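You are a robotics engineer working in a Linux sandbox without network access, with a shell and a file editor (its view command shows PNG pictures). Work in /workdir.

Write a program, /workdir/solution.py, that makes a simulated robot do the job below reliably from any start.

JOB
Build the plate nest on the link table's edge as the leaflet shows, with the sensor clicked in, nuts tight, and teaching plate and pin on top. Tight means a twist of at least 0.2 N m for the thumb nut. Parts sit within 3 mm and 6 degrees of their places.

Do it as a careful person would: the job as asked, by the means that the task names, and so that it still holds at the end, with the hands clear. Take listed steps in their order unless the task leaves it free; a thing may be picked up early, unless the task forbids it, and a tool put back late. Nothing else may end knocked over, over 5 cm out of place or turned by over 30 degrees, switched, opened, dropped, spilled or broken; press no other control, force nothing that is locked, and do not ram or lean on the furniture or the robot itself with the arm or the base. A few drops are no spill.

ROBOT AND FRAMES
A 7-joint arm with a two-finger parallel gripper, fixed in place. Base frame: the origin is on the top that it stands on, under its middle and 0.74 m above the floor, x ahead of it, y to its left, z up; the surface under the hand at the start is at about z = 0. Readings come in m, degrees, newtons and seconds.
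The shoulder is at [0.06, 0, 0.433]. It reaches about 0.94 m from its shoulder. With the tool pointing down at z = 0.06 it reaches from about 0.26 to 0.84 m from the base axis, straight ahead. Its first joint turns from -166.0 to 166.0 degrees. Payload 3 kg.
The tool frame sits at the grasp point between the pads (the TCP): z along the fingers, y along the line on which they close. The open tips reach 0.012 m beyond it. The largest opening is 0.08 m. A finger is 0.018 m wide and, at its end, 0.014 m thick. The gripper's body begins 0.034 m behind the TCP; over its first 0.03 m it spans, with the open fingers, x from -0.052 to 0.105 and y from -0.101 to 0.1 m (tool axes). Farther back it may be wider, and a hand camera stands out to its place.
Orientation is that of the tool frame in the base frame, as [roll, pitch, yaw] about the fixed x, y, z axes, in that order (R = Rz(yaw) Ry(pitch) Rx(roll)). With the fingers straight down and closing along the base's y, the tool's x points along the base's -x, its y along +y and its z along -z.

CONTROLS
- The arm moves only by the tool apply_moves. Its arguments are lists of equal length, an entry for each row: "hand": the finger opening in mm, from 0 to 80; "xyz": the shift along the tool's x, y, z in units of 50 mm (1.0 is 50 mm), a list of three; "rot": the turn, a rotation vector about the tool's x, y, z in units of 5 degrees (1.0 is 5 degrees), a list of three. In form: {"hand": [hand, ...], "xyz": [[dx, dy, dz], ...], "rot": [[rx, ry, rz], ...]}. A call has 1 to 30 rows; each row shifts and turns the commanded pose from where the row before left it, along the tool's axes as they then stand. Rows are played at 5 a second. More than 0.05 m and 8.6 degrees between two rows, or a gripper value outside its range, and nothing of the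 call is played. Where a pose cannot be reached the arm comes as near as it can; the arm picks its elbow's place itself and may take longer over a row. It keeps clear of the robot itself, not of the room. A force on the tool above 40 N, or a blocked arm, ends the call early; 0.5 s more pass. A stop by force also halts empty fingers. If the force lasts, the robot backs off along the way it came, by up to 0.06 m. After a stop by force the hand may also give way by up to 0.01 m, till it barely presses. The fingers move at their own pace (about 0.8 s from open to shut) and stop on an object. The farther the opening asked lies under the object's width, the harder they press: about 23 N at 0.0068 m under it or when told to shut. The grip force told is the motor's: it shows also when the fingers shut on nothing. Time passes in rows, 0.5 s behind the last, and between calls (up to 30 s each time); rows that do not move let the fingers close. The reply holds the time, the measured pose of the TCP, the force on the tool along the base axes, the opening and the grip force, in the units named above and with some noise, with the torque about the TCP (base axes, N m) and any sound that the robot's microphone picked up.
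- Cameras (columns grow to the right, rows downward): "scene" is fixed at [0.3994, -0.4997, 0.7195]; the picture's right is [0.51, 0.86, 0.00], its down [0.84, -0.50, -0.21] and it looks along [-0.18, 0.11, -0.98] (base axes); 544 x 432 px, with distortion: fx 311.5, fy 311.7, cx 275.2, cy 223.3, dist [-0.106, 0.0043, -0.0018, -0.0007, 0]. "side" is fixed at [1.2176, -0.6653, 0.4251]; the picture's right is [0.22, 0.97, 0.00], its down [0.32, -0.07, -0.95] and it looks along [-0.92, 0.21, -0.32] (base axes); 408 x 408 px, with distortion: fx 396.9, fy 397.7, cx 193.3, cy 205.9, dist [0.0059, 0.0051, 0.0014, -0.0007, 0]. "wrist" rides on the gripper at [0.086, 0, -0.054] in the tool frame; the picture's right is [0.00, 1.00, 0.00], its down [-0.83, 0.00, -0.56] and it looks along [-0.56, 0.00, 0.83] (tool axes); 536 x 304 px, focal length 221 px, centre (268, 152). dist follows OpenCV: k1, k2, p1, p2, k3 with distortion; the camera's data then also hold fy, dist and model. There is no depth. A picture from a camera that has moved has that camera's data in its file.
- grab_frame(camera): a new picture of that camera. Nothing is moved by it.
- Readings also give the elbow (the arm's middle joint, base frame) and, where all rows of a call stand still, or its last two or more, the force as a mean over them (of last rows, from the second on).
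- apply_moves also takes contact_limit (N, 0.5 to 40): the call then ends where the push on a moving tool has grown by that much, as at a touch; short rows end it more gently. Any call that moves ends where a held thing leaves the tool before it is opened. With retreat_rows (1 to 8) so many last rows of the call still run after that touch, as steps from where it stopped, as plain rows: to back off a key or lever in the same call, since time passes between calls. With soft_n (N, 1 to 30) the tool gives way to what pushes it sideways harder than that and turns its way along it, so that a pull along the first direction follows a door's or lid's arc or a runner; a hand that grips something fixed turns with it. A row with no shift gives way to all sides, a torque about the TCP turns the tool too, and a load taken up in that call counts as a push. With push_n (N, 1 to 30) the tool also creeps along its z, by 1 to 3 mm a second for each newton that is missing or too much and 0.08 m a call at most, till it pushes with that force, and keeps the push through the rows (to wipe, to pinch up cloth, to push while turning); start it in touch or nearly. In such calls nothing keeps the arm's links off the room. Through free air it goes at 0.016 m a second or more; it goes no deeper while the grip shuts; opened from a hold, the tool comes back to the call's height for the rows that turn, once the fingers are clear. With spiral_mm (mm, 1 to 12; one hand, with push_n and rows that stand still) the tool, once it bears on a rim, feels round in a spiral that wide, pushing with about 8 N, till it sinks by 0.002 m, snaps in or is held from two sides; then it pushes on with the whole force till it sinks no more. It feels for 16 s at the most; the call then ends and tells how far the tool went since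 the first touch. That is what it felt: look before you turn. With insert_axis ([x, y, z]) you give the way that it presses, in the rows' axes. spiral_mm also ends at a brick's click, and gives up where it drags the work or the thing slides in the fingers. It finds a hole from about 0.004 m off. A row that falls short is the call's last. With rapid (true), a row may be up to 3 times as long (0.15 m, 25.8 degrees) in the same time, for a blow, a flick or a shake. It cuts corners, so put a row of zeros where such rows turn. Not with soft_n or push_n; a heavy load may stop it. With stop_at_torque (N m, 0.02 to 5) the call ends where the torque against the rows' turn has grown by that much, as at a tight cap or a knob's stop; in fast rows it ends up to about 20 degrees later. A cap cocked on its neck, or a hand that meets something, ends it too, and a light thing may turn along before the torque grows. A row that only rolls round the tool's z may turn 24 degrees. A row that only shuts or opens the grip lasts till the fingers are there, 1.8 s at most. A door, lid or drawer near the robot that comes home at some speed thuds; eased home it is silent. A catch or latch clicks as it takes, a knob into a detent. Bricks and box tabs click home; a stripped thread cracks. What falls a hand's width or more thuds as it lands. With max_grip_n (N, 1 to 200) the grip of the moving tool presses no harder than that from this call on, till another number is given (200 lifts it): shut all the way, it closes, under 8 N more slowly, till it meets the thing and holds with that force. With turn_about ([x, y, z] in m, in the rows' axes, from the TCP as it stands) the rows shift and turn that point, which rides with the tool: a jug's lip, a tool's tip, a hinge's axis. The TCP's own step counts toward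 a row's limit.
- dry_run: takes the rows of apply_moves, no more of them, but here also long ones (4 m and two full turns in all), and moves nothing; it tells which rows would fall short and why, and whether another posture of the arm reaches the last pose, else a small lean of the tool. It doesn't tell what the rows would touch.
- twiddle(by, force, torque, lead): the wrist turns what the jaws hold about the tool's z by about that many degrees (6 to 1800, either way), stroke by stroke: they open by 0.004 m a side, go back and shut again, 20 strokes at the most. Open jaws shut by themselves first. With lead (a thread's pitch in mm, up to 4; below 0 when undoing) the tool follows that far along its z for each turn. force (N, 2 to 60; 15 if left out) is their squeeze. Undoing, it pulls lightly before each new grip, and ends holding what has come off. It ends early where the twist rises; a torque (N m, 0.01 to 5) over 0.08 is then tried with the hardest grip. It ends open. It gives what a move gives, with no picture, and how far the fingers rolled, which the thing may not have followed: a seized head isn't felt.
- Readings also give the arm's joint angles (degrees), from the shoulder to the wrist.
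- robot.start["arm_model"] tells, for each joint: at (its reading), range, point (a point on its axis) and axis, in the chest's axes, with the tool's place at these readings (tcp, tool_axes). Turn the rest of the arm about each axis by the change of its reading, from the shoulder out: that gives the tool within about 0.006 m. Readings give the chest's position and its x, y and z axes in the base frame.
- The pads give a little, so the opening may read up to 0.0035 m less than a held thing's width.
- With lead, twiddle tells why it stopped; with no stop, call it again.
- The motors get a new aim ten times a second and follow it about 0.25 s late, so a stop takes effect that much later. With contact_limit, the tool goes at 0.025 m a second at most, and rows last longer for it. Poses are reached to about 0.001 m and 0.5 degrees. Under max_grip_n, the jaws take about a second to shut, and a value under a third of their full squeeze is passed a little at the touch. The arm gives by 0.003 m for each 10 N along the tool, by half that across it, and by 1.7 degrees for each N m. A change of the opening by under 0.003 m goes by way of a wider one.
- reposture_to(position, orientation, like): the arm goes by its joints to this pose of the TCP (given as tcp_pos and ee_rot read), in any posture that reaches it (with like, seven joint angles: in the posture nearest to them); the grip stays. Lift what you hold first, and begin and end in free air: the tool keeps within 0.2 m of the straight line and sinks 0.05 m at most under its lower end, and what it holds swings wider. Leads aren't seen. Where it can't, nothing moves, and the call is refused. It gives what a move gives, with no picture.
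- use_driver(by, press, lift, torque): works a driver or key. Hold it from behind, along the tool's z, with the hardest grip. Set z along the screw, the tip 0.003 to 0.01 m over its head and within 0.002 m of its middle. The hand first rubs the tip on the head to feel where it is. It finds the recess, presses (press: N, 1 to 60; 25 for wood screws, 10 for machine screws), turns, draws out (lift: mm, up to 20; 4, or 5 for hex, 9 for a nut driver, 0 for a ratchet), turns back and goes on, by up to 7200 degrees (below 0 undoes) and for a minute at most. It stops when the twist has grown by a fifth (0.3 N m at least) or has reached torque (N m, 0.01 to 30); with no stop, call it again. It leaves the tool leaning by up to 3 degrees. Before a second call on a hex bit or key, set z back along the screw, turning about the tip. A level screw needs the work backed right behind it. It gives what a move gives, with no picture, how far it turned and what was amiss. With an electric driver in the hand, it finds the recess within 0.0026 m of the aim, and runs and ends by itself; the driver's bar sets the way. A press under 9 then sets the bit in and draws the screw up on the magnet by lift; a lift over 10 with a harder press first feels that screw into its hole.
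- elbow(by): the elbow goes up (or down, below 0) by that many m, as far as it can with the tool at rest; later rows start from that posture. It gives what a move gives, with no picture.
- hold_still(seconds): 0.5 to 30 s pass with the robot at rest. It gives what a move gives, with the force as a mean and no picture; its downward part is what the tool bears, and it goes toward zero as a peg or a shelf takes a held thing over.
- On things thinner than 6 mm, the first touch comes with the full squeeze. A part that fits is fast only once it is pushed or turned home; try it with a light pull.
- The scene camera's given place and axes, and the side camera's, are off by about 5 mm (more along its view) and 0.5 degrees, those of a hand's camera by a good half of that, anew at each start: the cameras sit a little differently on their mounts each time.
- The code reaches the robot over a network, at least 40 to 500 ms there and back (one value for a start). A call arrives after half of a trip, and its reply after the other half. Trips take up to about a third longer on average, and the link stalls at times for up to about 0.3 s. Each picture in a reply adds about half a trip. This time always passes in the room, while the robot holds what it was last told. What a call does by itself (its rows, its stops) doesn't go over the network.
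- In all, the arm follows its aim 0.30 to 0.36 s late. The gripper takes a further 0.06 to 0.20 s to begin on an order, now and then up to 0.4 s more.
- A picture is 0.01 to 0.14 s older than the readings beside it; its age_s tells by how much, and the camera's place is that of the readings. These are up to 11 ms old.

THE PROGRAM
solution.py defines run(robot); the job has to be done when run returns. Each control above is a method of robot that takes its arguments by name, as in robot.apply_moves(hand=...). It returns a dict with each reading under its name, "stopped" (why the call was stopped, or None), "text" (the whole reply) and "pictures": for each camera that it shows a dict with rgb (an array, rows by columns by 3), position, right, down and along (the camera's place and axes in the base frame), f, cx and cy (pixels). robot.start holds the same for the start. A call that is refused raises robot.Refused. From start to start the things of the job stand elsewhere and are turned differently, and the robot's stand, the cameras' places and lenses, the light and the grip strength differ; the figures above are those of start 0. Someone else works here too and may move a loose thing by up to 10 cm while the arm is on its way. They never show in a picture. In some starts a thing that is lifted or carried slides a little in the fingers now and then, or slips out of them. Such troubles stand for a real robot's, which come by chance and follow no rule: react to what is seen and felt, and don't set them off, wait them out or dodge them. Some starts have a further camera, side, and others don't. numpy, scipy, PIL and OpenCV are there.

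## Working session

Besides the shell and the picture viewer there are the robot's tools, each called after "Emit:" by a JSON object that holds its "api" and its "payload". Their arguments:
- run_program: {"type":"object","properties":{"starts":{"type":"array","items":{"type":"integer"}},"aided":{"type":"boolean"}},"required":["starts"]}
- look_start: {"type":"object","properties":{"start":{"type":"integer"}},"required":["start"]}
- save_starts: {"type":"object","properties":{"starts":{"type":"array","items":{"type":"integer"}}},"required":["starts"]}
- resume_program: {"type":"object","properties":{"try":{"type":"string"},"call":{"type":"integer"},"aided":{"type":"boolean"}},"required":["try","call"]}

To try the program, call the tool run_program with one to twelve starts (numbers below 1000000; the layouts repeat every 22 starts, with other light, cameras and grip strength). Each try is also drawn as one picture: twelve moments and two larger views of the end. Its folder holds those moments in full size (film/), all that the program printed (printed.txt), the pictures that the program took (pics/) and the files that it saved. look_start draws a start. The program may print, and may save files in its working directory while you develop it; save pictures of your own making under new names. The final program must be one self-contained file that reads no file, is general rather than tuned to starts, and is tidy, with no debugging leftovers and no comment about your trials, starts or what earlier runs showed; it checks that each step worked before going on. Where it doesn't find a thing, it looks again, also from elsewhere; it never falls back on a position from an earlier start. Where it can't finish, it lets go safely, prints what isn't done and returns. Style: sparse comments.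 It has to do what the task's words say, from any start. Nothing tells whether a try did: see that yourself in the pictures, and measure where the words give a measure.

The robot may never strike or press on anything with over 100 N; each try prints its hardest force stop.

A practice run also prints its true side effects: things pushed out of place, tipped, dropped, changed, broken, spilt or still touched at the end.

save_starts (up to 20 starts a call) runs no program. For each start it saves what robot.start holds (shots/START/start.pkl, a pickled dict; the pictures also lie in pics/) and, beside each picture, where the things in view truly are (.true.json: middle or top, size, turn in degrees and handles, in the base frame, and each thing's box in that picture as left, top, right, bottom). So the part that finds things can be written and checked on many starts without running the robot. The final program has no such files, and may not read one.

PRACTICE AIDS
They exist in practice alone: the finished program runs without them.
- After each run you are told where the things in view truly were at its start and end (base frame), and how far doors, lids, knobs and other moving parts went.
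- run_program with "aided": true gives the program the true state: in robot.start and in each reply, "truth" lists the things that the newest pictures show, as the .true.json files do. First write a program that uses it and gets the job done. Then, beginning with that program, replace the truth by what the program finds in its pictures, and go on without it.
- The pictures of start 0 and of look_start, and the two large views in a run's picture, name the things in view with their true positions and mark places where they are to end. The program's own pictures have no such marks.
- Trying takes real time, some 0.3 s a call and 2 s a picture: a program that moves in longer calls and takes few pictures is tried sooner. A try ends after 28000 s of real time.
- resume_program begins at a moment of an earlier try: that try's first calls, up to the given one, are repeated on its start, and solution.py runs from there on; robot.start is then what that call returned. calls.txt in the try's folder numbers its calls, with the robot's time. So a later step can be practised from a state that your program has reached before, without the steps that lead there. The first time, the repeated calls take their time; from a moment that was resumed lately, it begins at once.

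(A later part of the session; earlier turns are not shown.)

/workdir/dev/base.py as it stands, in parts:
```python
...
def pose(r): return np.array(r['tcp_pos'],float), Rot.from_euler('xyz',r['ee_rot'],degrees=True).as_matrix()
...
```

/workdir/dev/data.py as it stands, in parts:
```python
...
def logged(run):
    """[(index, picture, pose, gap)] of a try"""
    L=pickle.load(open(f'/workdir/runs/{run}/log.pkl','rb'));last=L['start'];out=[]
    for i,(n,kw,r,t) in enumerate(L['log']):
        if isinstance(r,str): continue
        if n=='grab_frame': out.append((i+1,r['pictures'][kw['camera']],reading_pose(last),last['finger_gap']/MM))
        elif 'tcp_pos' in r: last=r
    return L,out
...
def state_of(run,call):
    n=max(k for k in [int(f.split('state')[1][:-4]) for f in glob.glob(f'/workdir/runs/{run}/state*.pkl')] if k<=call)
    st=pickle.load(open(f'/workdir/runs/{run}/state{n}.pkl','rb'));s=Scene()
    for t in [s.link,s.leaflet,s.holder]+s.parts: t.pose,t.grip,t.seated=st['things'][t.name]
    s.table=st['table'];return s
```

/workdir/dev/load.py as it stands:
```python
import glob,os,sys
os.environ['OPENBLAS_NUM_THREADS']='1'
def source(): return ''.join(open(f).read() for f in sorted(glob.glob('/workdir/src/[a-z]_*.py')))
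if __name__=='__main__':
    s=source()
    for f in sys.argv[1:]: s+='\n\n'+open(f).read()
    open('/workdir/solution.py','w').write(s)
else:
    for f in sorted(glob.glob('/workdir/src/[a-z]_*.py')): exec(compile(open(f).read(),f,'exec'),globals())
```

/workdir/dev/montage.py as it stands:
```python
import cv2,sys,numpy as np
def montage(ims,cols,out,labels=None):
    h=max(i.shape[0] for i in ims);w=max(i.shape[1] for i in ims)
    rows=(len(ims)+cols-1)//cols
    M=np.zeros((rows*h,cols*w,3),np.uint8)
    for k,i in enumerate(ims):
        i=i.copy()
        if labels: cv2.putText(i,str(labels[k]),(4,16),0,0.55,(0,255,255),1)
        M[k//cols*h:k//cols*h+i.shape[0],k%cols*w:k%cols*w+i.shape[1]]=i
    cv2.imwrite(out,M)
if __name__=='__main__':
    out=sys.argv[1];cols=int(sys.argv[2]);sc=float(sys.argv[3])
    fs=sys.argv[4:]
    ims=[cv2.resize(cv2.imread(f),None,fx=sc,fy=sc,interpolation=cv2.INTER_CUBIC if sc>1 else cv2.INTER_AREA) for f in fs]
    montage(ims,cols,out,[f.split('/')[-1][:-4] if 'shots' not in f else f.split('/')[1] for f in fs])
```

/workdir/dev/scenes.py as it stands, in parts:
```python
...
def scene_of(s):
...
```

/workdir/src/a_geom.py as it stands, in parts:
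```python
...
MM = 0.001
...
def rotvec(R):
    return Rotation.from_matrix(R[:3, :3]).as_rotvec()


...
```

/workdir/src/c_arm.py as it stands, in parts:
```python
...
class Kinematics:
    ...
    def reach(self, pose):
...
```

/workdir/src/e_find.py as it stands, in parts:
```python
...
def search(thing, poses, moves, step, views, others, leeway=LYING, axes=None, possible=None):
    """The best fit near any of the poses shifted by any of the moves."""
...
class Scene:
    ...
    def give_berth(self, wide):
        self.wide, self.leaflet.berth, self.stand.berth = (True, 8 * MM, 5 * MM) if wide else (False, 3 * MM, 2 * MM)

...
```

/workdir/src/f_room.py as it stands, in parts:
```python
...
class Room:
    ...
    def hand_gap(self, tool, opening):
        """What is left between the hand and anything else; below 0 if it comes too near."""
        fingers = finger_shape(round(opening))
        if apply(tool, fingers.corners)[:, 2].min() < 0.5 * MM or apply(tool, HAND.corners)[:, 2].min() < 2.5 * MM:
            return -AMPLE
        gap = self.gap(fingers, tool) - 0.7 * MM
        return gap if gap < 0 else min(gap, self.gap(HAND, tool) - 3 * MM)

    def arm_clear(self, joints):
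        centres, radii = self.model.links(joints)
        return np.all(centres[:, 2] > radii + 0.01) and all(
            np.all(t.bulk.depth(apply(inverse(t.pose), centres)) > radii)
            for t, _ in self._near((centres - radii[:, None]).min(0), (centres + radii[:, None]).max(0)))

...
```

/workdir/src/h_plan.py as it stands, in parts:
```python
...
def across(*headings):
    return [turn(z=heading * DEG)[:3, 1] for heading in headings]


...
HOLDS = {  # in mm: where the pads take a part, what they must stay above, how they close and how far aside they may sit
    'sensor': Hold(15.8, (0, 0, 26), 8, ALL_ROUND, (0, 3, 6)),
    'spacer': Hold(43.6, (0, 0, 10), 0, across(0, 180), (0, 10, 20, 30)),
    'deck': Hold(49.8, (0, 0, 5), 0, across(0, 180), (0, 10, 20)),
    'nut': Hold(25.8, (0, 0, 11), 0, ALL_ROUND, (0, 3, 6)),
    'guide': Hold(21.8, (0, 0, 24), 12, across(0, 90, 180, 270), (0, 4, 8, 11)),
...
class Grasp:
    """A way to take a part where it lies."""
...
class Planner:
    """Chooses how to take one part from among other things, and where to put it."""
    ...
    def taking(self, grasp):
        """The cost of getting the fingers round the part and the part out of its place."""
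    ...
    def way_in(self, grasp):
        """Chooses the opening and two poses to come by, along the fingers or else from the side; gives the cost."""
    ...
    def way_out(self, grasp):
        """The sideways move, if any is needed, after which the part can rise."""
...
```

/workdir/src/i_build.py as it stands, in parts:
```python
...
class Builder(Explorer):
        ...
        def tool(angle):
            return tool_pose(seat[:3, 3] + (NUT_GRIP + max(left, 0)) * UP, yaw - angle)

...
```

View /workdir/view/m.png

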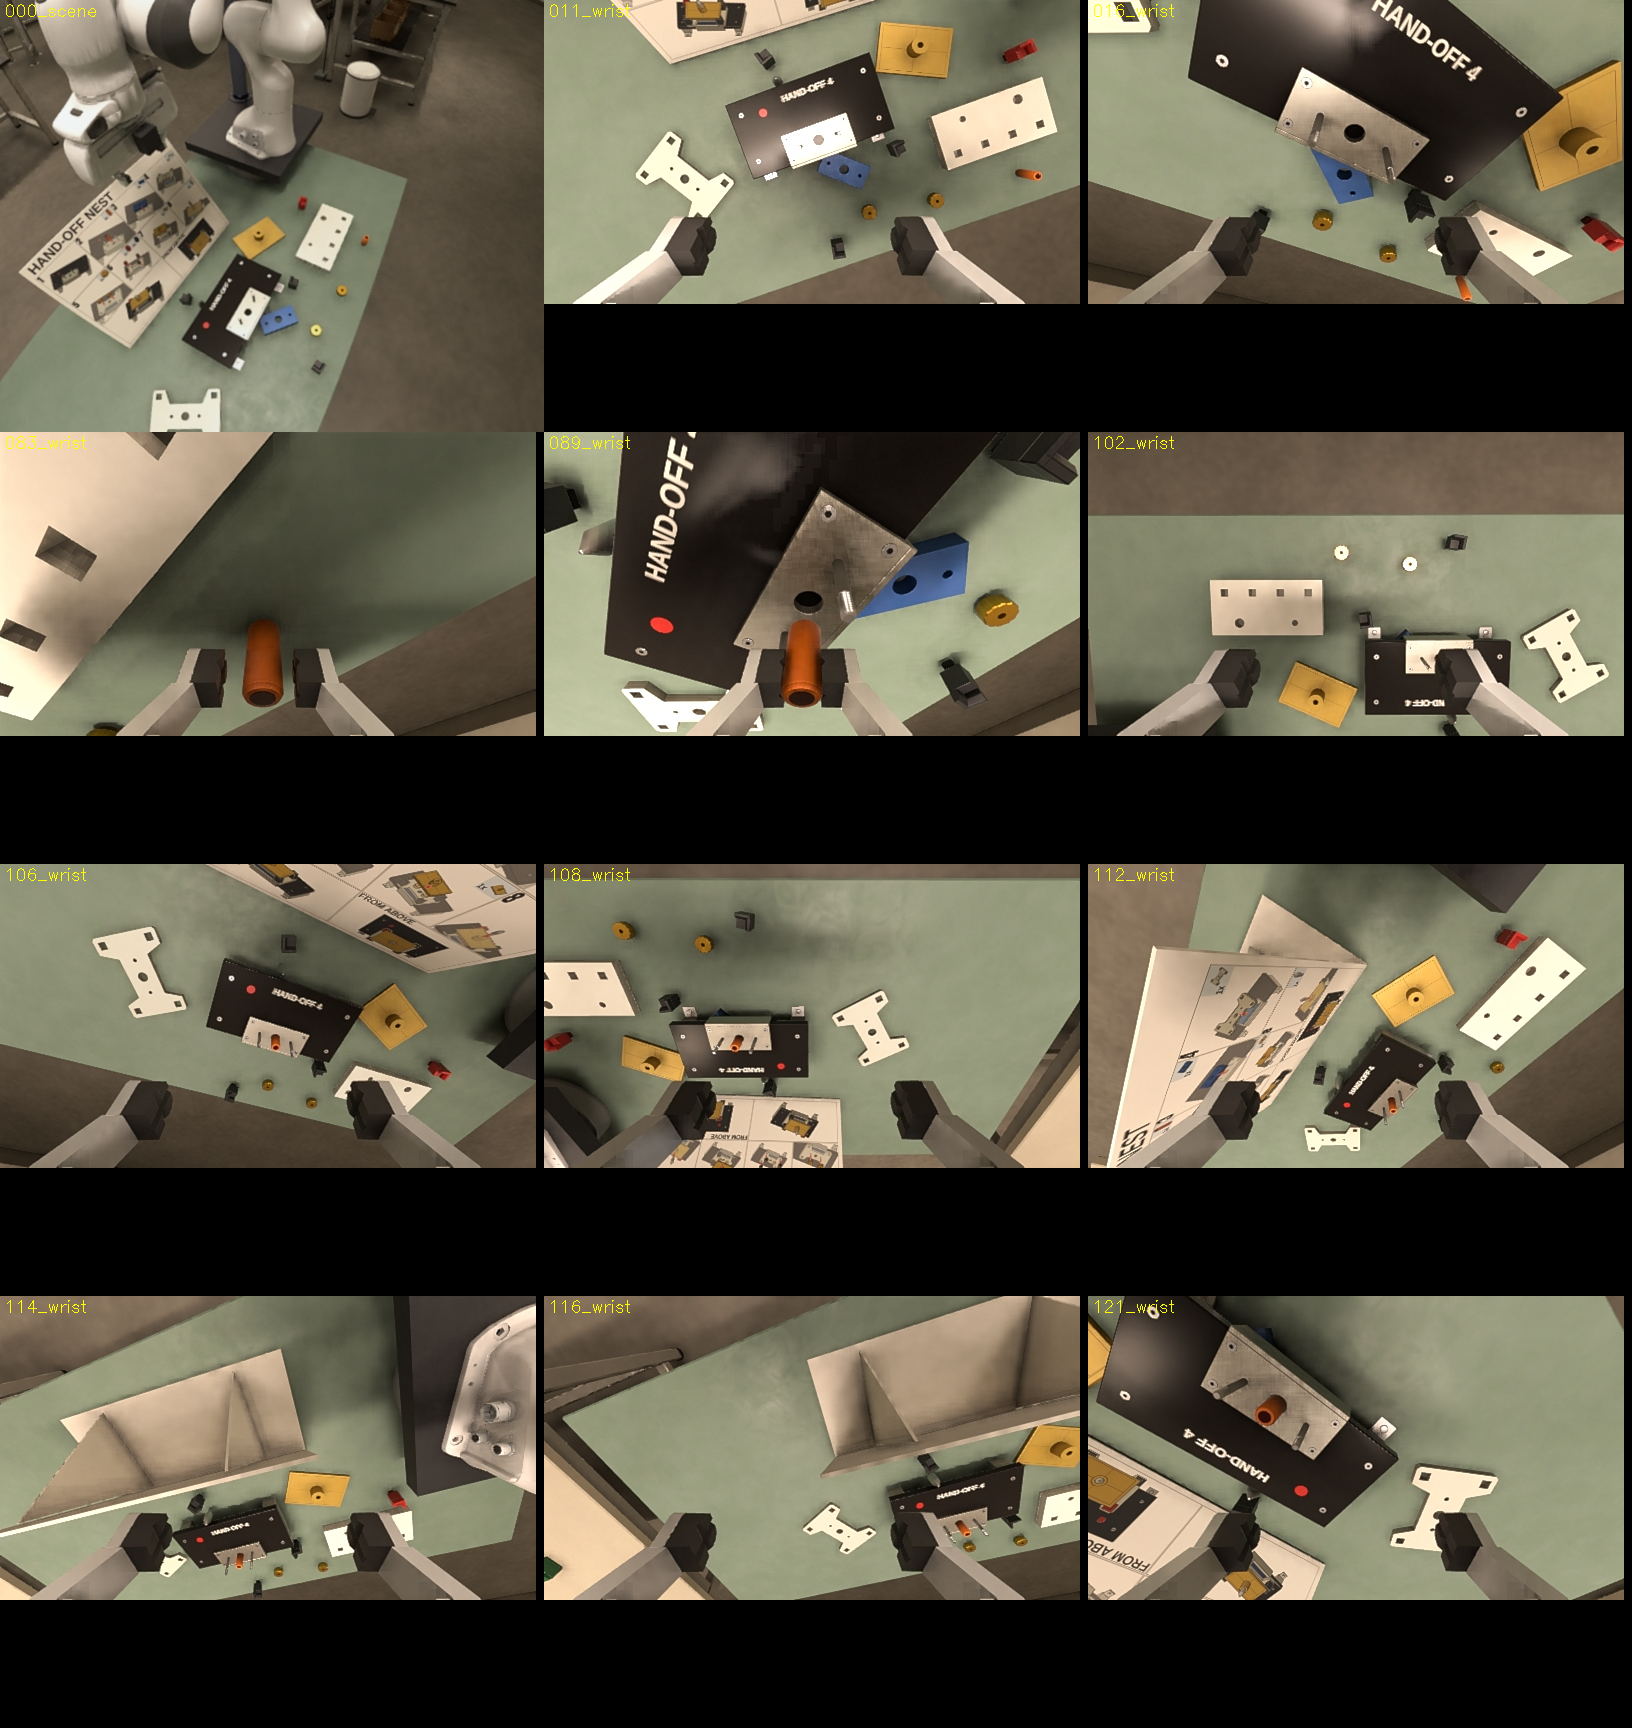

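```bash
cd /workdir/dev; cat topdown.py scenes.py t4.py; python3 topdown.py 0:deck 14:deck 18:deck 20:deck 11:'first nut' 11:'second nut'
```

```text
from scenes import *
from montage import montage
COL={'red':(0,0,230),'orange':(0,140,255),'yellow':(0,220,230),'blue':(230,90,0),'white':(225,225,225),'black':(50,50,50),'steel':(160,160,160)}
def topdown(sc,c,half=.2,n=400,extra=()):
    im=np.full((n,n,3),(120,150,120),'u1');k=n/2/half
    px=lambda p:np.c_[n/2+k*(p[:,0]-c[0]),n/2-k*(p[:,1]-c[1])].round().astype('i4')
    S=[(apply(t.pose,s.reshape(-1,3)),COL[t.colour]) for t in sc.known() for s in t.bulk.solids]
    for p,col in sorted(S,key=lambda a:a[0][:,2].min()):
        h=cv2.convexHull(px(p))
        if p[:,2].min()>.025 and np.ptp(p[:,:2],axis=0).max()>.1: cv2.polylines(im,[h],True,(255,0,255),1)
        else: cv2.fillConvexPoly(im,h,col);cv2.polylines(im,[h],True,(0,0,0),1)
    cv2.polylines(im,[px(sc.table)],True,(0,255,0),1)
    for r in (.2,.26,.77,.84): cv2.circle(im,tuple(px(np.array([[.06,0]]))[0].tolist()),int(r*k),(255,255,0),1)
    for sh,T in extra:
        for s in sh.solids: cv2.polylines(im,[cv2.convexHull(px(apply(T,s.reshape(-1,3))))],True,(0,255,255),1)
    return im
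if __name__=='__main__':
    ims=[];lab=[]
    for a in sys.argv[1:]:
        s,kind=a.split(':');sc,K=scene_of(int(s));S=seats(sc)
        p=[p for p in sc.parts if p.name.replace(' ','').startswith(kind)][0]
        for q in sc.parts:
            if q is p: break
            q.pose=S[q]
        ims.append(topdown(sc,p.centre));lab.append(a)
    montage(ims,4,'view/top.png',lab)
import sys,time;sys.path.insert(0,'dev')
from data import *
def scene_of(s):
    d=sorted(glob.glob(f'/workdir/runs/01[012]_start{s}'))[-1];po=pickle.load(open(d+'/poses.pkl','rb'))
    L,P=logged(d.split('/')[-1]);st=L['start'];sc=Scene()
    f=f'/tmp/table{s}.npy'
    if os.path.exists(f): sc.table=np.load(f)
    else:
        lens=Lens();sc.add_table(View(st['pictures']['scene'],Lens(),reading_pose(st),80,True))
        for i,p,t,g in P: sc.add_table(View(p,lens,t,g))
        np.save(f,sc.table)
    for t in [sc.link,sc.leaflet,sc.holder]+sc.parts: t.pose=po.get(t.name)
    TP=[]
    for k,T,t in true_poses(s):
        if not any(k==kk and distance(T,TT)<.01 for kk,TT,_ in TP): TP.append((k,T,t))
    for p in sorted(sc.parts,key=lambda p:p.pose is None):
        c=[x for x in TP if x[0]==p.kind]
        if not c: continue
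        x=min(c,key=lambda x:distance(x[1],p.pose) if p.pose is not None else 0);TP=[y for y in TP if y is not x];p.pose=x[1]
        if x[2]['tilt']: p.pose=np.load('/workdir/dev/l14.npy')
    return sc,Kinematics(st)
def seats(sc):
    L=sc.link.pose;S={}
    g=iter(zip(CORNERS,(90,0,-90,180)));n=iter(SIDES)
    for p in sc.parts:
        if p.kind=='guide': (i,j),a=next(g);T=shift(i*GUIDE_X*MM,j*GUIDE_Y*MM,67.8*MM)@turn(z=a*DEG)
        elif p.kind=='nut': T=shift(next(n)*30*MM,0,79.8*MM)
        else: T=shift(z={'sensor':43.8,'spacer':51.8,'deck':69.8,'plate':100.2,'pin':111.9}[p.kind]*MM)
        S[p]=L@T
    return S
from scenes import *
import builtins
builtins.note=lambda *a:None
class Dry(Builder):
    def __init__(s,sc,K):
        s.scene=sc;s.named={p.name:p for p in sc.parts};s.last_seen={};s.tight=set();s.held=None;s.out=[]
        s.arm=type('A',(),dict(model=K))()
    def take(s,part,g):
        s.g=g;R=s.planner(part).room
        if not R.lifts(g.tool@g.approach[0],.34,g.opening,None): s.out.append(part.kind+' NOLIFT')
    def insert(s,part,goal):
        c=s.g.effort+s.planner(part).leaving(s.g,goal,ENTRY[part.kind]*MM)
        if c>4: s.out.append(f'{part.kind} {c:.1f}{s.g.family[2:]}')
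        part.pose=s.goal(part);part.seated=True;s.scene.give_berth(True)
    def set_down(s,part,goal): s.out.append(f'{part.kind} {"TOW" if s.g.tows else "VIA"} up{goal[2,2]:.0f} {s.g.effort:.1f}{s.g.family[2:]}');part.pose=goal
    def slide(s,part,tool,way): s.out.append(f'{part.kind} SLIDE {(way[:2]/MM).round()} lean {lean(tool):.0f}');part.pose=shift(*way*min(1,.1/np.linalg.norm(way)))@part.pose
    def tighten(s,nut):
        s.tight.add(nut);nut.pose=s.goal(nut);y,k=s.planner(nut).stroke(nut.pose)
        if k<269*DEG: s.out.append(f'stroke {k/DEG:.0f}')
    def lose(s,part,r): s.out.append(part.name.upper()+' NONE');part.pose=s.goal(part);part.seated=True;s.scene.give_berth(True)
for n in map(int,sys.argv[1:]):
    sc,K=scene_of(n);b=Dry(sc,K);t0=time.time();b.clear_way();b.out.append('|')
    for i in range(30):
        if b.undone(): b.advance(b.undone()[0])
    print(n,f'{time.time()-t0:.0f}s','; '.join(b.out),flush=True)Traceback (most recent call last):
  File "/workdir/dev/topdown.py", line 21, in <module>
    p=[p for p in sc.parts if p.name.replace(' ','').startswith(kind)][0]
      ~~~~~~~~~~~~~~~~~~~~~~~~~~~~~~~~~~~~~~~~~~~~~~~~~~~~~~~~~~~~~~~~^^^
IndexError: list index out of range
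```

View /workdir/view/top.png

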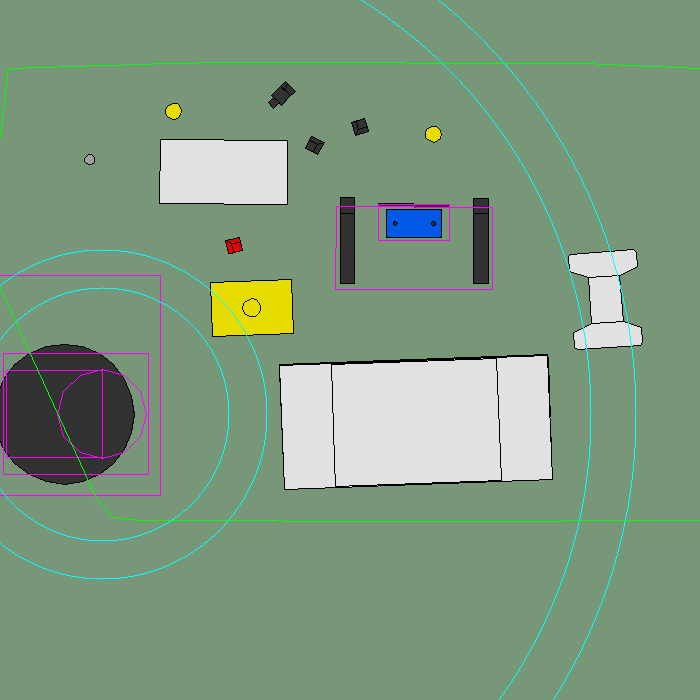

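```bash
cd /workdir; python3 dev/topdown.py 0:deck 14:deck 18:deck 20:deck 11:firstnut 11:secondnut; python3 dev/t4.py 0 14 18 20 11; grep -n -E "OUT|slid|STOP|TROUBLE|gap" runs/018_start42/notes.txt | cut -c1-220 | head -30
```

```text
0 23s deck TOW up1 4.5(10, 0); nut VIA up1 3.3(20, -3); |
14 88s deck TOW up1 4.1(0, 0); nut VIA up1 2.4(20, 0); pin VIA up1 0.3(0, 0); guide TOW up0 6.7(-10, 3); |; guide VIA up1 2.4(-34, 0)
18 59s deck TOW up1 2.8(0, 0); |
20 28s deck TOW up1 3.9(5, 0); |; guide 5.6(20, -8)
11 79s |; nut 8.5(5, 0); guide 5.4(30, -4)
22:[23] OUT deck inf None [ 0.075 -0.05   0.   ]
24:[30] STOP apply_moves stopped in row 6: the force on the tool changed by as much as was asked; the commanded pose now lies on the row's line, as far along as the 
25:[31] STOP apply_moves stopped in row 15: the force on the tool passed its limit at 40 N (the readings are from after the stop); the commanded pose is now the meas
26:[31] slid [-0.5 -1.   0.5] [ 29.4 -19.    0.3] [ 75. -50.   0.]
31:[42] gap 14.7 42.0
34:[49] STOP apply_moves stopped in row 4: it sank and bears again, or is held from two sides; the commanded pose is now the measured one
40:[59] gap 43.8 41.9
43:[65] STOP apply_moves stopped in row 4: it sank and bears again, or is held from two sides; the commanded pose is now the measured one
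47:[68] OUT deck 3.6 (True, (0, 0)) None
50:[75] gap 34.0 37.6
51:[77] STOP apply_moves stopped in row 2: the held thing left the tool; the commanded pose is now the measured one
52:[77] TROUBLE the arm was stopped on its way
```

View /workdir/view/top.png

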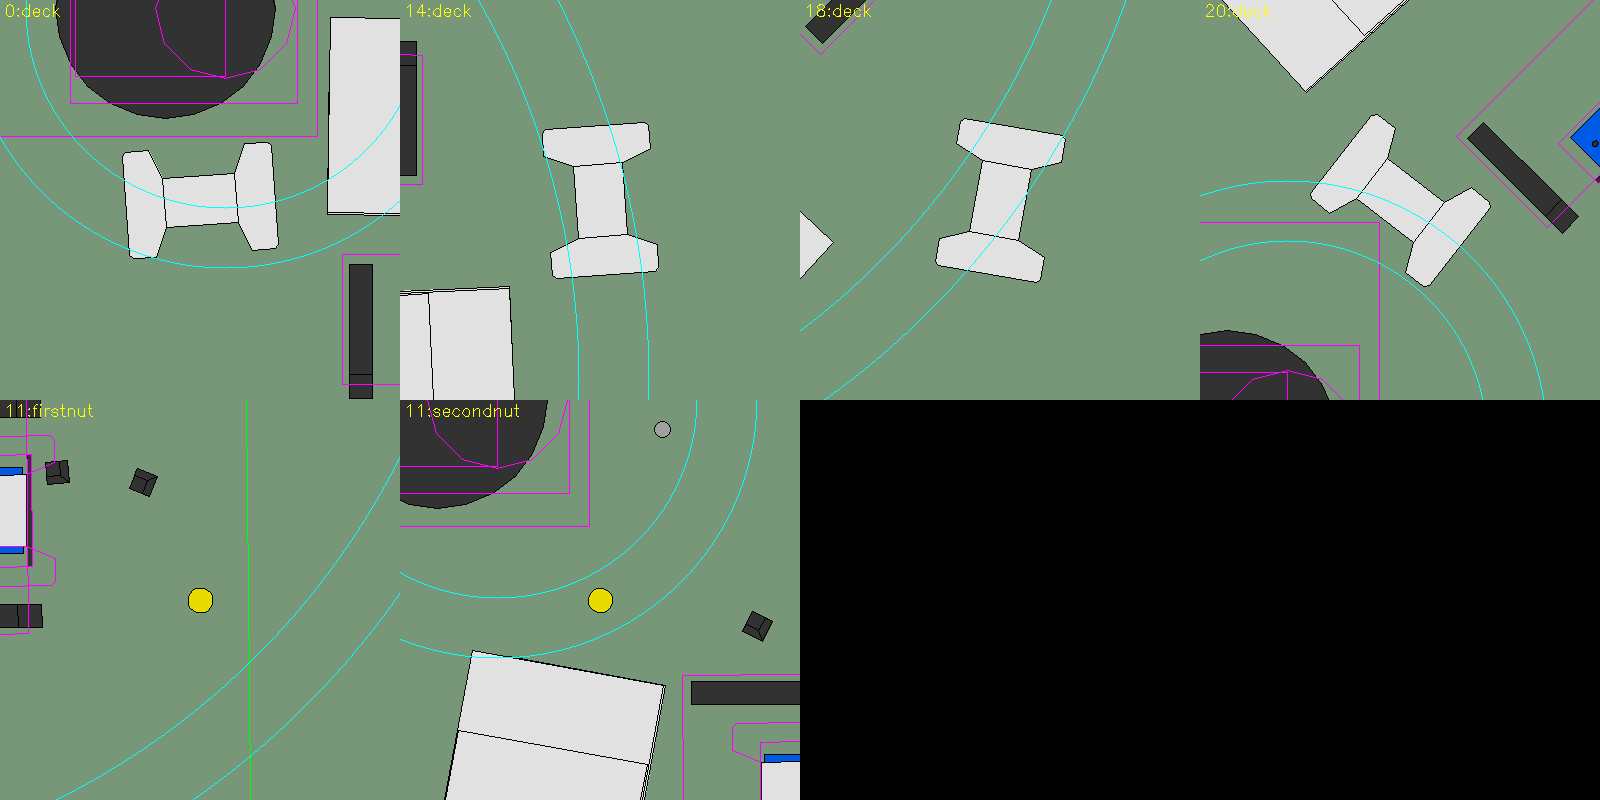

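```bash
cd /workdir; grep -v " turn " runs/018_start33/notes.txt | cut -c1-200 | sed -n 1,200p | grep -v "STOP apply_moves stopped in row 4" | head -90; cat dev/t13.py dev/t7.py
```

```text
[0] guess e0.41 c0.67 px544 at [ 359.  -393.6    0. ] up1.00
[3] leaflet e0.40 c0.61 px851 at [ 106.2 -481.2    0. ] up1.00
[5] leaflet e0.43 c0.70 px1579 at [  99.6 -478.1    0. ] up1.00
[7] leaflet e0.43 c0.74 px2312 at [ 100.7 -477.9    0. ] up1.00
[7] link table e0.58 c0.61 px1846 at [ 350.3 -402.    -0. ] up1.00
[16] mount [-2.76 -1.7  -1.75] [-0.32  0.07  0.06] [e0.65 c0.75 px1894 at [ 350.1 -399.7   -0. ] up1.00, e0.61 c0.72 px1434 at [ 350.1 -399.7   -0. ] up1.00, e0.58 c0.81 px1490 at [ 350.1 -399.7   -0.
[16] parts holder e0.67 c0.89 px1609 at [430.5 -99.8   0. ] up1.00
[16] deck e0.56 c0.83 px1958 at [ 356.7 -667.     0. ] up1.00
[16] plate e0.53 c0.95 px622 at [387.9 105.8   0. ] up1.00
[19] plate e0.54 c0.98 px1218 at [387.4 104.1   0. ] up1.00
[19] spacer e0.63 c0.95 px878 at [ 507.1 -683.9    0. ] up1.00
[19] red guide e0.37 c0.78 px651 at [ 522.5 -180.4    0. ] up1.00
[19] sensor e0.42 c0.92 px379 at [258.7 -70.4   0. ] up1.00
[19] first nut e0.43 c0.97 px318 at [ 162.7 -201.9    0. ] up1.00
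[19] second nut e0.43 c0.96 px369 at [ 547.7 -488.9    0. ] up1.00
[19] first black guide e0.54 c0.96 px1016 at [ 405.2 -361.2    0. ] up1.00
[19] second black guide e0.52 c0.96 px1117 at [ 491.1 -370.9    0. ] up1.00
[19] third black guide e0.43 c0.93 px466 at [ 320.1 -227.2    0. ] up1.00
[19] pin e0.55 c0.88 px314 at [225.6 -30.3   0. ] up1.00
[19] OUT first nut inf None None
[19] OUT first black guide 1.0 (False, (5, 0)) None
[23] hover first black guide e0.67 c0.91 px313 at [ 405.5 -361.2    0. ] up1.00 [0.2 0.  0. ]
[25] at first black guide e0.62 c0.92 px382 at [ 4.054e+02 -3.611e+02  1.000e-01] up1.00 [-0.1  0.   0.1] arm [0.3 0.1 0.5]
[26] gap 21.6 40.0
[31] grip  e0.47 [-0.1, 0.0, 0.1, -0.1, -0.5, -0.1] e0.38 [-0.9, 0.2, 1.2, -0.0, 0.8, -1.1] e0.48 [-0.3, 0.0, 0.2, -0.1, -0.9, -0.1]
[33] STOP apply_moves stopped in row 8: the force on the tool changed by as much as was asked; the commanded pose now lies on the row's line, as far along as the 
[33] down [-0.  -0.   0.1]
[35] PLAN sensor 1.5 (10, 0)
[37] hover sensor e0.60 c0.91 px184 at [258.3 -71.3   0. ] up1.00 [-0.4 -0.9 -0. ]
[39] at sensor e0.58 c0.93 px498 at [258.4 -71.3  -0.3] up1.00 [ 0.1 -0.  -0.3] arm [-0.3 -0.1 -0.3]
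[40] gap 15.1 40.1
[45] grip  e0.37 [-0.1, 0.0, 0.1, -0.3, -0.3, -0.0] e0.24 [-0.3, 0.1, 1.5, -0.1, 0.1, -0.0] e0.40 [-3.1, 0.2, 2.0, -0.1, 1.6, -0.0]
[45] base link table e0.71 c0.80 px1305 at [ 350.1 -399.4   -0.4] up1.00 [ 0.   0.4 -0.4]
[47] press [ 0.  -0.1  0.5] ['snap']
[50] seat sensor e0.53 c0.90 px159 at [ 350.  -399.8   45. ] up1.00 [-0.1 -0.1  0.1] 0.3 proud e0.39 [-0.1 -0.1  3. ]
[50] PLAN spacer 3.1 (20, -10)
[53] hover spacer e0.80 c0.94 px540 at [ 508.  -683.7   -0. ] up1.00 [ 0.9  0.2 -0. ]
[55] at spacer e0.82 c0.97 px1366 at [ 5.081e+02 -6.835e+02 -6.000e-01] up1.00 [ 0.   0.2 -0.6] arm [-1.5 -0.2  0.6]
[56] gap 43.7 39.2
[61] grip  e0.76 [0.3, 0.1, -0.2, -0.2, 0.0, 0.0] e0.71 [0.0, 0.2, 0.1, -0.1, -0.4, 0.3] e0.76 [0.3, 0.1, -0.3, -0.2, 0.0, 0.0]
[61] base link table e0.81 c0.79 px701 at [ 349.9 -399.8   -0.6] up1.00 [-0.2 -0.1 -0.6]
[63] press [0.5 0.3 0.2] []
[66] seat spacer e0.51 c0.93 px505 at [ 350.3 -399.6   51.2] up1.00 [ 0.2  0.2 -0.6] 0.2 proud e0.70 [-0.4  0.5  2.9]
[69] seat spacer e0.48 c0.96 px873 at [ 350.4 -399.8   51.5] up1.00 [ 0.3  0.  -0.3] 0.2 proud e0.57 [-0.3  0.4  3.1]
[69] TROUBLE the spacer is not right down in its place
[69] PLAN spacer 1.4 (0, 0)
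[72] hover spacer e0.44 c0.93 px531 at [ 350.1 -399.1   54.9] up1.00 [0.3 0.3 0. ]
[74] at spacer e0.23 c0.92 px1216 at [ 350.1 -399.    54.6] up1.00 [-0.   0.2 -0.3] arm [ 0.2 -0.2  0.4]
[75] gap 43.8 39.9
[78] grip SLID e0.31 [-0.3, 0.2, 0.7, 0.3, -0.8, 0.3] e0.71 [-1.1, 0.0, 2.9, -0.2, 0.6, -0.0] e0.62 [-0.9, 0.0, 3.0, -0.3, 0.4, 0.0]
[78] base link table e0.60 c0.87 px828 at [ 349.9 -400.1   -0.9] up1.00 [-0.2 -0.4 -0.9]
[80] press [ 0.2 -0.4  0.3] []
[83] seat spacer e0.54 c0.95 px537 at [ 350.5 -400.1   52. ] up1.00 [ 0.4 -0.3  0.2] 0.1 proud e0.47 [-0.3  0.3  3.3]
[83] PLAN deck 0.7 (0, 0)
[87] hover deck e0.71 c0.75 px1536 at [ 357.3 -667.1   -0. ] up1.00 [ 0.6 -0.1 -0. ]
[89] at deck e0.31 c0.31 px3681 at [ 3.574e+02 -6.670e+02 -5.000e-01] up1.00 [ 0.1  0.1 -0.5] arm [ 0.1 -0.2 -0.1]
[90] gap 0.0
[91] TROUBLE the deck was missed
[91] deck None
[94] deck None
[96] deck e0.28 c0.34 px2414 at [ 273.8 -622.1   -0. ] up1.00
[98] deck e0.38 c0.45 px3258 at [ 273.6 -623.1    0. ] up1.00
[98] PLAN deck 0.7 (0, 0)
[101] hover deck e0.72 c0.70 px1538 at [ 273.6 -622.9   -0. ] up1.00 [-0.1  0.2 -0. ]
[103] at deck e0.71 c0.78 px3663 at [ 2.735e+02 -6.230e+02 -6.000e-01] up1.00 [-0.  -0.1 -0.6] arm [ 0.4 -1.  -0.9]
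[104] gap 49.8 39.6
[108] grip  e0.69 [-0.0, 0.0, 0.0, -0.1, -0.2, -0.0] e0.69 [-0.0, 0.0, 0.1, -0.1, -0.2, -0.0] e0.69 [-0.0, 0.0, 0.0, -0.1, -0.2, -0.0]
[108] base link table e0.79 c0.89 px237 at [ 349.8 -400.6   -0.8] up1.00 [-0.3 -0.8 -0.8]
[110] press [ 0.3 -0.4 -0.3] []
[113] seat deck e0.75 c0.63 px1519 at [ 350.3 -399.9   69.5] up1.00 [ 0.2 -0.1 -0.3] 1.0 proud e0.55 [ 0.  -0.   0.4]
[113] PLAN first nut inf None
[113] OUT first nut inf None None
[113] PLAN first nut inf None
[113] OUT first nut inf None None
[113] TROUBLE the first nut cannot be reached
[113] first nut None
[116] first nut e0.64 c0.93 px71 at [ 163.2 -202.3   -0. ] up1.00
[118] first nut e0.75 c0.67 px203 at [ 163.1 -202.    -0. ] up1.00
[118] PLAN first nut inf None
[118] OUT first nut inf None None
[118] TROUBLE the first nut cannot be reached
[118] first nut e0.75 c0.67 px203 at [ 163.1 -202.    -0. ] up1.00
[120] first nut e0.76 c0.59 px335 at [ 163.1 -201.8   -0. ] up1.00
[120] PLAN first nut inf None
[120] OUT first nut inf None None
[120] TROUBLE the first nut cannot be reached
[120] first nut None
[123] first nut None
[125] first nut None
[128] first nut None
from scenes import *
import collections
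sc,K=scene_of(11);p=sc.parts[4];P=Planner(sc,K,p);R=P.room;H=HOLDS['nut'];out=[]
t0=time.time()
for h in range(0,360,5):
  for pitch in range(-30,46,5):
    for aside in (-6,0,6):
        g=Grasp(p,p.pose,H,across(h)[0],pitch,aside)
        gap=R.hand_gap(g.tool,g.width+5)
        if gap>-.006:
            q=K.reach(g.tool)
            w='reach' if q is None else 'arm' if not R.arm_clear(q) else 'hand' if gap<0 else 'in' if P.way_in(g)==np.inf else 'out' if P.way_out(g) is None else f'OK {P.taking(g)+g.cost:.1f}'
            out.append((round(gap/MM,1),round(np.degrees(np.arctan2(g.tool[1,0],g.tool[0,0]))),pitch,aside,w,None if q is None else np.degrees(q).round().tolist()))
for o in sorted(out,key=lambda o:-o[0]):
    if o[4]!='reach' and o[0]>-1: print(o)
print(collections.Counter(o[4][:2] for o in out),time.time()-t0)
print([o[:4] for o in sorted(out,key=lambda o:-o[0]) if o[4]=='reach'][:30])
from scenes import *
import topdown,collections
from montage import montage
ims=[];lab=[]
for a in sys.argv[1:]:
    s,kind,*upto=a.split(':');sc,K=scene_of(int(s));S=seats(sc)
    p=[p for p in sc.parts if p.name.replace(' ','').startswith(kind)][0]
    for q in sc.parts[:int(upto[0]) if upto else None]:
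        if q is p: break
        q.pose=S[q]
    P=Planner(sc,K,p);R=P.room;why=collections.Counter();best=[]
    for g in Grasp.all(p,p.pose):
        gap=R.hand_gap(g.tool,g.width+5)
        if gap<0:
            w=min(R.things,key=lambda t:Room([t],K).hand_gap(g.tool,g.width+5));why['hand',w.name,g.tows]+=1;best.append((round(gap/MM,1),g.family[2:],g.tows,w.name,round(R.gap(finger_shape(round(g.width+5)),g.tool)/MM,1)));continue
        if HAND.depth(apply(g.grip,p.skin)).min()<3*MM: why['self']+=1;continue
        if R.posture(g.tool) is None: why['reach' if K.reach(g.tool) is None else 'arm']+=1;continue
        if P.way_in(g)==np.inf: why['in']+=1;continue
        if P.way_out(g) is None: why['out']+=1;continue
        why['ok']+=1;print('ok',g.family[2:],g.tows,round(g.cost+P.taking(g),1))
    print(a,p.pose[:3,3].round(3),apply(inverse(sc.link.pose),p.centre).round(3),dict(why));print(sorted(best,reverse=True)[:8])
    ims.append(topdown.topdown(sc,p.centre));lab.append(a)
montage(ims,4,'view/top.png',lab)
```

```bash
cd /workdir; cat > dev/t13.py <<'E'
from scenes import *
import collections
run='018_start33'
sc=state_of(run,113);K=Kinematics(logged(run)[0]['start']);p=sc.parts[3]
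s0,K0=scene_of(11)
print('leaflet',sc.leaflet.pose[:3,3],np.degrees(rotvec(sc.leaflet.pose)),s0.leaflet.pose[:3,3],np.degrees(rotvec(s0.leaflet.pose)),p.pose[:3,3],s0.parts[4].pose[:3,3])
print(K.shoulder,K0.shoulder,np.degrees(K.high),np.degrees(K.low))
sc.give_berth(False)
P=Planner(sc,K,p);R=P.room;H=HOLDS['nut'];out=[]
t0=time.time()
for h in range(0,360,5):
  for pitch in range(-30,46,5):
    for aside in (-6,0,6):
        g=Grasp(p,p.pose,H,across(h)[0],pitch,aside)
        gap=R.hand_gap(g.tool,g.width+5)
        if gap>-.006:
            q=K.reach(g.tool)
            w='reach' if q is None else 'arm' if not R.arm_clear(q) else 'hand' if gap<0 else 'in' if P.way_in(g)==np.inf else 'out' if P.way_out(g) is None else f'OK {P.taking(g)+g.cost:.1f}'
            out.append((round(gap/MM,1),round(np.degrees(np.arctan2(g.tool[1,0],g.tool[0,0]))),pitch,aside,w,None if q is None else np.degrees(q).round().tolist()))
for o in sorted(out,key=lambda o:-o[0]):
    if o[4]!='reach' and o[0]>-1 and o[3]==0: print(o)
print(collections.Counter(o[4][:2] for o in out),time.time()-t0)
print([o[:4] for o in sorted(out,key=lambda o:-o[0]) if o[4]=='reach' and o[3]==0][:40])
E
python3 dev/t13.py; ls runs/018_start33/pics | grep png | tr '\n' ' '
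```

```text
000_scene.png 000_side.png 000_wrist.png 004_wrist.png 006_wrist.png 009_wrist.png 013_wrist.png 016_wrist.png 018_wrist.png 021_wrist.png 025_wrist.png 030_wrist.png 033_wrist.png 040_wrist.png 048_wrist.png 050_wrist.png 057_wrist.png 063_wrist.png 067_wrist.png 069_wrist.png 076_wrist.png 082_wrist.png 086_wrist.png 089_wrist.png 092_wrist.png 096_wrist.png 102_wrist.png 106_wrist.png 109_wrist.png 114_wrist.png 117_wrist.png 119_wrist.png 123_wrist.png 125_wrist.png 131_wrist.png 137_wrist.png 141_wrist.png 143_wrist.png 145_wrist.png 149_wrist.png 151_wrist.png 154_wrist.png 158_wrist.png 160_wrist.png 162_wrist.png 164_wrist.png 167_wrist.png 169_wrist.png 173_wrist.png 178_wrist.png 180_wrist.png 184_wrist.png 190_wrist.png Traceback (most recent call last):
  File "/workdir/dev/t13.py", line 6, in <module>
    print('leaflet',sc.leaflet.pose[:3,3],np.degrees(rotvec(sc.leaflet.pose)),s0.leaflet.pose[:3,3],np.degrees(rotvec(s0.leaflet.pose)),p.pose[:3,3],s0.parts[4].pose[:3,3])
                                                                                                                                        ~~~~~~^^^^^^
TypeError: 'NoneType' object is not subscriptable
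```

```bash
cd /workdir; sed -i 's/sc=state_of(run,113)/sc=state_of(run,112)/' dev/t13.py; python3 dev/t13.py;  p=runs/018_start33/pics; python3 dev/montage.py view/m.png 3 1.0 $p/000_scene.png $p/000_side.png $p/143_wrist.png $p/149_wrist.png $p/151_wrist.png $p/086_wrist.png
```

```text
leaflet [ 0.09813688 -0.47531702  0.00000011] [ 0.00051454 -0.0006074  78.34093943] [ 0.09366116 -0.47711919  0.00000001] [ 0.00022468  0.0004993  79.55704111] [ 0.16267837 -0.20191551  0.00000004] [ 0.163 -0.202  0.   ]
[0.0601   0.000024 0.433   ] [0.0599   0.000024 0.433   ] [160.   95.  160.  172.5 160.  175.  115. ] [-160.  -95. -160.   33. -160.  -29. -205.]
(np.float64(3.3), 80, 5, 0, 'arm', [-68.0, 45.0, 1.0, 166.0, -5.0, -27.0, 37.0])
(np.float64(2.8), 75, 5, 0, 'arm', [-69.0, 45.0, 1.0, 166.0, -5.0, -27.0, 42.0])
(np.float64(2.8), -105, -5, 0, 'arm', [-69.0, 45.0, 1.0, 166.0, -5.0, -27.0, -138.0])
(np.float64(2.4), 65, 5, 0, 'arm', [-70.0, 45.0, 1.0, 166.0, -6.0, -29.0, 51.0])
(np.float64(2.4), -115, -5, 0, 'arm', [-70.0, 45.0, 1.0, 166.0, -6.0, -29.0, -129.0])
(np.float64(2.1), 70, 5, 0, 'arm', [-69.0, 45.0, 1.0, 166.0, -6.0, -28.0, 46.0])
(np.float64(2.1), -110, -5, 0, 'arm', [-69.0, 45.0, 1.0, 166.0, -6.0, -28.0, -134.0])
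(np.float64(1.5), -100, -5, 0, 'arm', [-68.0, 45.0, 1.0, 166.0, -5.0, -27.0, -143.0])
Counter({'re': 164, 'ar': 27, 'ou': 3, 'ha': 3, 'in': 3}) 7.909356594085693
[(np.float64(9.1), 75, 0, 0), (np.float64(6.3), 70, 0, 0), (np.float64(6.3), -110, 0, 0), (np.float64(5.4), 75, -5, 0), (np.float64(5.4), -105, 0, 0), (np.float64(5.3), 80, -10, 0), (np.float64(4.6), -50, 10, 0), (np.float64(4.4), 80, -5, 0), (np.float64(4.4), 80, 0, 0), (np.float64(3.1), -55, 15, 0), (np.float64(2.5), -50, 15, 0), (np.float64(1.0), -105, 5, 0), (np.float64(0.9), 70, -5, 0), (np.float64(0.9), 75, -10, 0), (np.float64(0.9), -110, 5, 0), (np.float64(0.8), -45, 15, 0), (np.float64(0.3), -100, 0, 0), (np.float64(0.2), 65, 0, 0), (np.float64(0.2), -115, 0, 0), (np.float64(0.0), 85, -15, 0), (np.float64(-0.5), -55, 10, 0), (np.float64(-0.8), -55, 5, 0), (np.float64(-1.1), 60, 5, 0), (np.float64(-1.1), -120, -5, 0), (np.float64(-1.1), -105, 10, 0), (np.float64(-1.2), 85, -10, 0), (np.float64(-1.2), -45, 10, 0), (np.float64(-1.3), 85, -5, 0), (np.float64(-1.3), 85, 0, 0), (np.float64(-1.7), -100, 5, 0), (np.float64(-2.0), 80, -15, 0), (np.float64(-2.3), -60, 20, 0), (np.float64(-2.4), 60, 0, 0), (np.float64(-2.4), 90, -20, 0), (np.float64(-2.4), -120, 0, 0), (np.float64(-2.8), -55, 20, 0), (np.float64(-3.0), -40, 15, 0), (np.float64(-3.2), 85, -20, 0), (np.float64(-3.3), -60, 10, 0), (np.float64(-3.3), -60, 15, 0)]
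```

View /workdir/view/m.png

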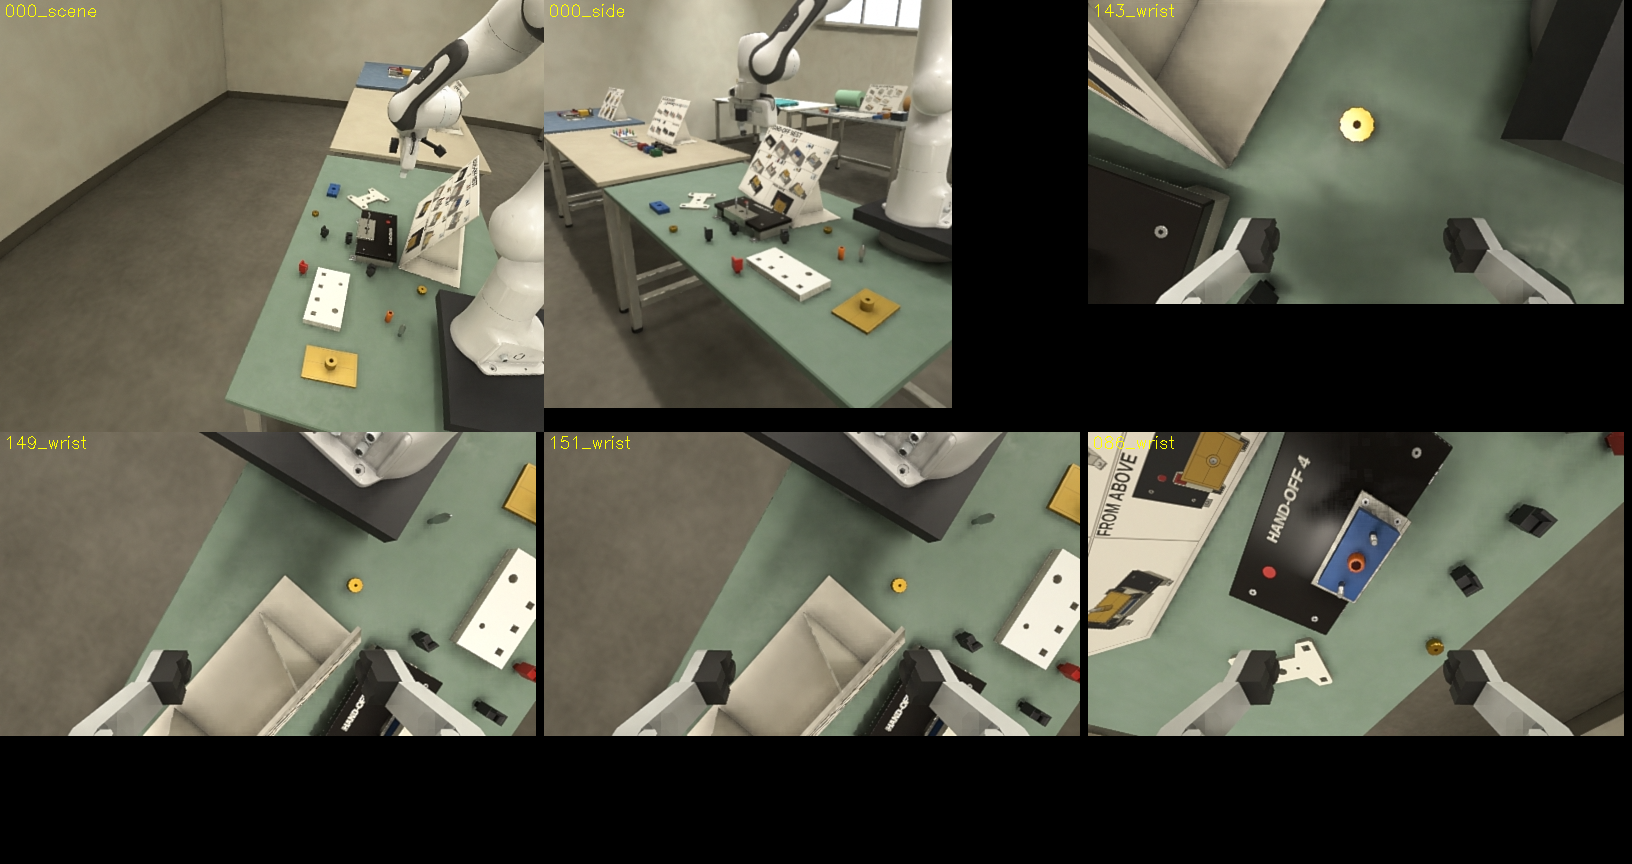

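```bash
cd /workdir; python3 - <<'E'
import re,glob,collections
R=collections.defaultdict(list)
for f in sorted(glob.glob('runs/01[78]_*/notes.txt')):
    for l in open(f):
        m=re.search(r'seat (.*?) e(-?[\d.]+) c.*proud e(-?[\d.]+)',l)
        if m: R[m[1].split()[-1]].append((float(m[2]),float(m[3])))
for k,v in R.items(): print(k,len(v),'min down',min(v)[0],sorted(v,key=lambda p:p[0]-p[1])[:6])
A=collections.defaultdict(list)
for f in sorted(glob.glob('runs/01[78]_*/notes.txt')):
    for l in open(f):
        m=re.search(r'\] (at|hover) (.*?) e(-?[\d.]+) c([\d.]+)',l)
        if m: A[m[1],m[2].split()[-1]].append((float(m[3]),float(m[4])))
for k,v in sorted(A.items()): print(k,len(v),sorted(v)[:6])
E
cat dev/draw.py
```

```text
sensor 11 min down 0.52 [(0.52, 0.52), (0.59, 0.59), (0.59, 0.59), (0.57, 0.56), (0.52, 0.5), (0.57, 0.44)]
spacer 11 min down 0.2 [(0.51, 0.7), (0.48, 0.57), (0.5, 0.55), (0.63, 0.61), (0.64, 0.6), (0.54, 0.47)]
deck 7 min down 0.74 [(0.81, 0.81), (0.79, 0.76), (0.74, 0.69), (0.75, 0.55), (0.82, 0.61), (0.83, 0.44)]
nut 24 min down 0.3 [(0.5, 0.52), (0.53, 0.55), (0.48, 0.5), (0.49, 0.51), (0.4, 0.42), (0.52, 0.53)]
guide 25 min down 0.13 [(0.42, 0.53), (0.61, 0.62), (0.56, 0.57), (0.58, 0.58), (0.59, 0.59), (0.51, 0.51)]
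plate 6 min down 0.59 [(0.62, 0.56), (0.68, 0.55), (0.69, 0.34), (0.59, 0.19), (0.61, 0.19), (0.71, 0.28)]
pin 6 min down 0.23 [(0.47, 0.46), (0.3, 0.29), (0.23, 0.2), (0.41, 0.31), (0.4, 0.27), (0.44, 0.27)]
('at', 'deck') 14 [(0.31, 0.31), (0.59, 0.77), (0.6, 0.73), (0.62, 0.59), (0.68, 0.56), (0.71, 0.23)]
('at', 'guide') 41 [(0.38, 0.99), (0.43, 0.73), (0.48, 0.99), (0.48, 0.99), (0.49, 0.99), (0.51, 0.99)]
('at', 'nut') 20 [(0.29, 0.98), (0.33, 0.99), (0.34, 0.97), (0.35, 0.99), (0.36, 0.99), (0.39, 0.96)]
('at', 'pin') 11 [(0.35, 0.58), (0.35, 0.87), (0.4, 0.55), (0.4, 0.65), (0.43, 0.46), (0.45, 0.61)]
('at', 'plate') 10 [(0.6, 0.99), (0.61, 0.99), (0.64, 0.99), (0.65, 0.98), (0.66, 0.99), (0.69, 0.98)]
('at', 'sensor') 16 [(0.25, 0.71), (0.31, 0.97), (0.33, 0.71), (0.41, 0.92), (0.44, 0.93), (0.46, 0.95)]
('at', 'spacer') 15 [(0.23, 0.92), (0.58, 0.94), (0.63, 0.84), (0.68, 0.95), (0.69, 0.98), (0.71, 0.85)]
('hover', 'deck') 42 [(0.14, 0.62), (0.19, 0.78), (0.58, 0.82), (0.65, 0.35), (0.68, 0.47), (0.69, 0.78)]
('hover', 'guide') 42 [(0.02, 0.01), (0.42, 0.73), (0.46, 0.97), (0.47, 0.97), (0.48, 0.97), (0.49, 0.96)]
('hover', 'nut') 21 [(0.36, 0.96), (0.36, 0.97), (0.37, 0.96), (0.39, 0.97), (0.4, 0.97), (0.4, 0.97)]
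('hover', 'pin') 13 [(0.02, 0.14), (0.1, 0.47), (0.17, 0.88), (0.2, 0.4), (0.26, 0.44), (0.26, 0.5)]
('hover', 'plate') 10 [(0.46, 0.95), (0.59, 0.97), (0.61, 0.96), (0.61, 0.97), (0.62, 0.97), (0.63, 0.97)]
('hover', 'sensor') 17 [(0.29, 0.78), (0.29, 0.88), (0.29, 0.9), (0.35, 0.91), (0.46, 0.92), (0.48, 0.77)]
('hover', 'spacer') 35 [(0.0, 0.0), (0.06, 0.01), (0.27, 0.43), (0.27, 0.43), (0.28, 0.4), (0.29, 0.41)]
from load import *
def draw(view,things,others=None,zoom=1,box=None,poses=None):
    im=np.clip(view.image[:,:,::-1],0,255).astype('u1');lo=np.zeros(2,int)
    if box is not None:
        c,h=box;lo=np.clip((np.array(c)-h).astype(int),0,view.size-2*h);im=im[lo[1]:lo[1]+2*h,lo[0]:lo[0]+2*h]
    im=cv2.resize(im,None,fx=zoom,fy=zoom,interpolation=cv2.INTER_CUBIC)
    for i,t in enumerate(things):
        pose=t.pose if poses is None else poses[i]
        p,n,l=view.outline(t.shape,pose,[o for o in (things if others is None else others) if o is not t])
        for u in (view.project(p)-lo+.5)*zoom-.5: cv2.circle(im,tuple(u.round().astype(int)),1 if zoom>2 else 0,(255,0,255) if t.colour!='red' else (255,255,0),-1)
    return im
```

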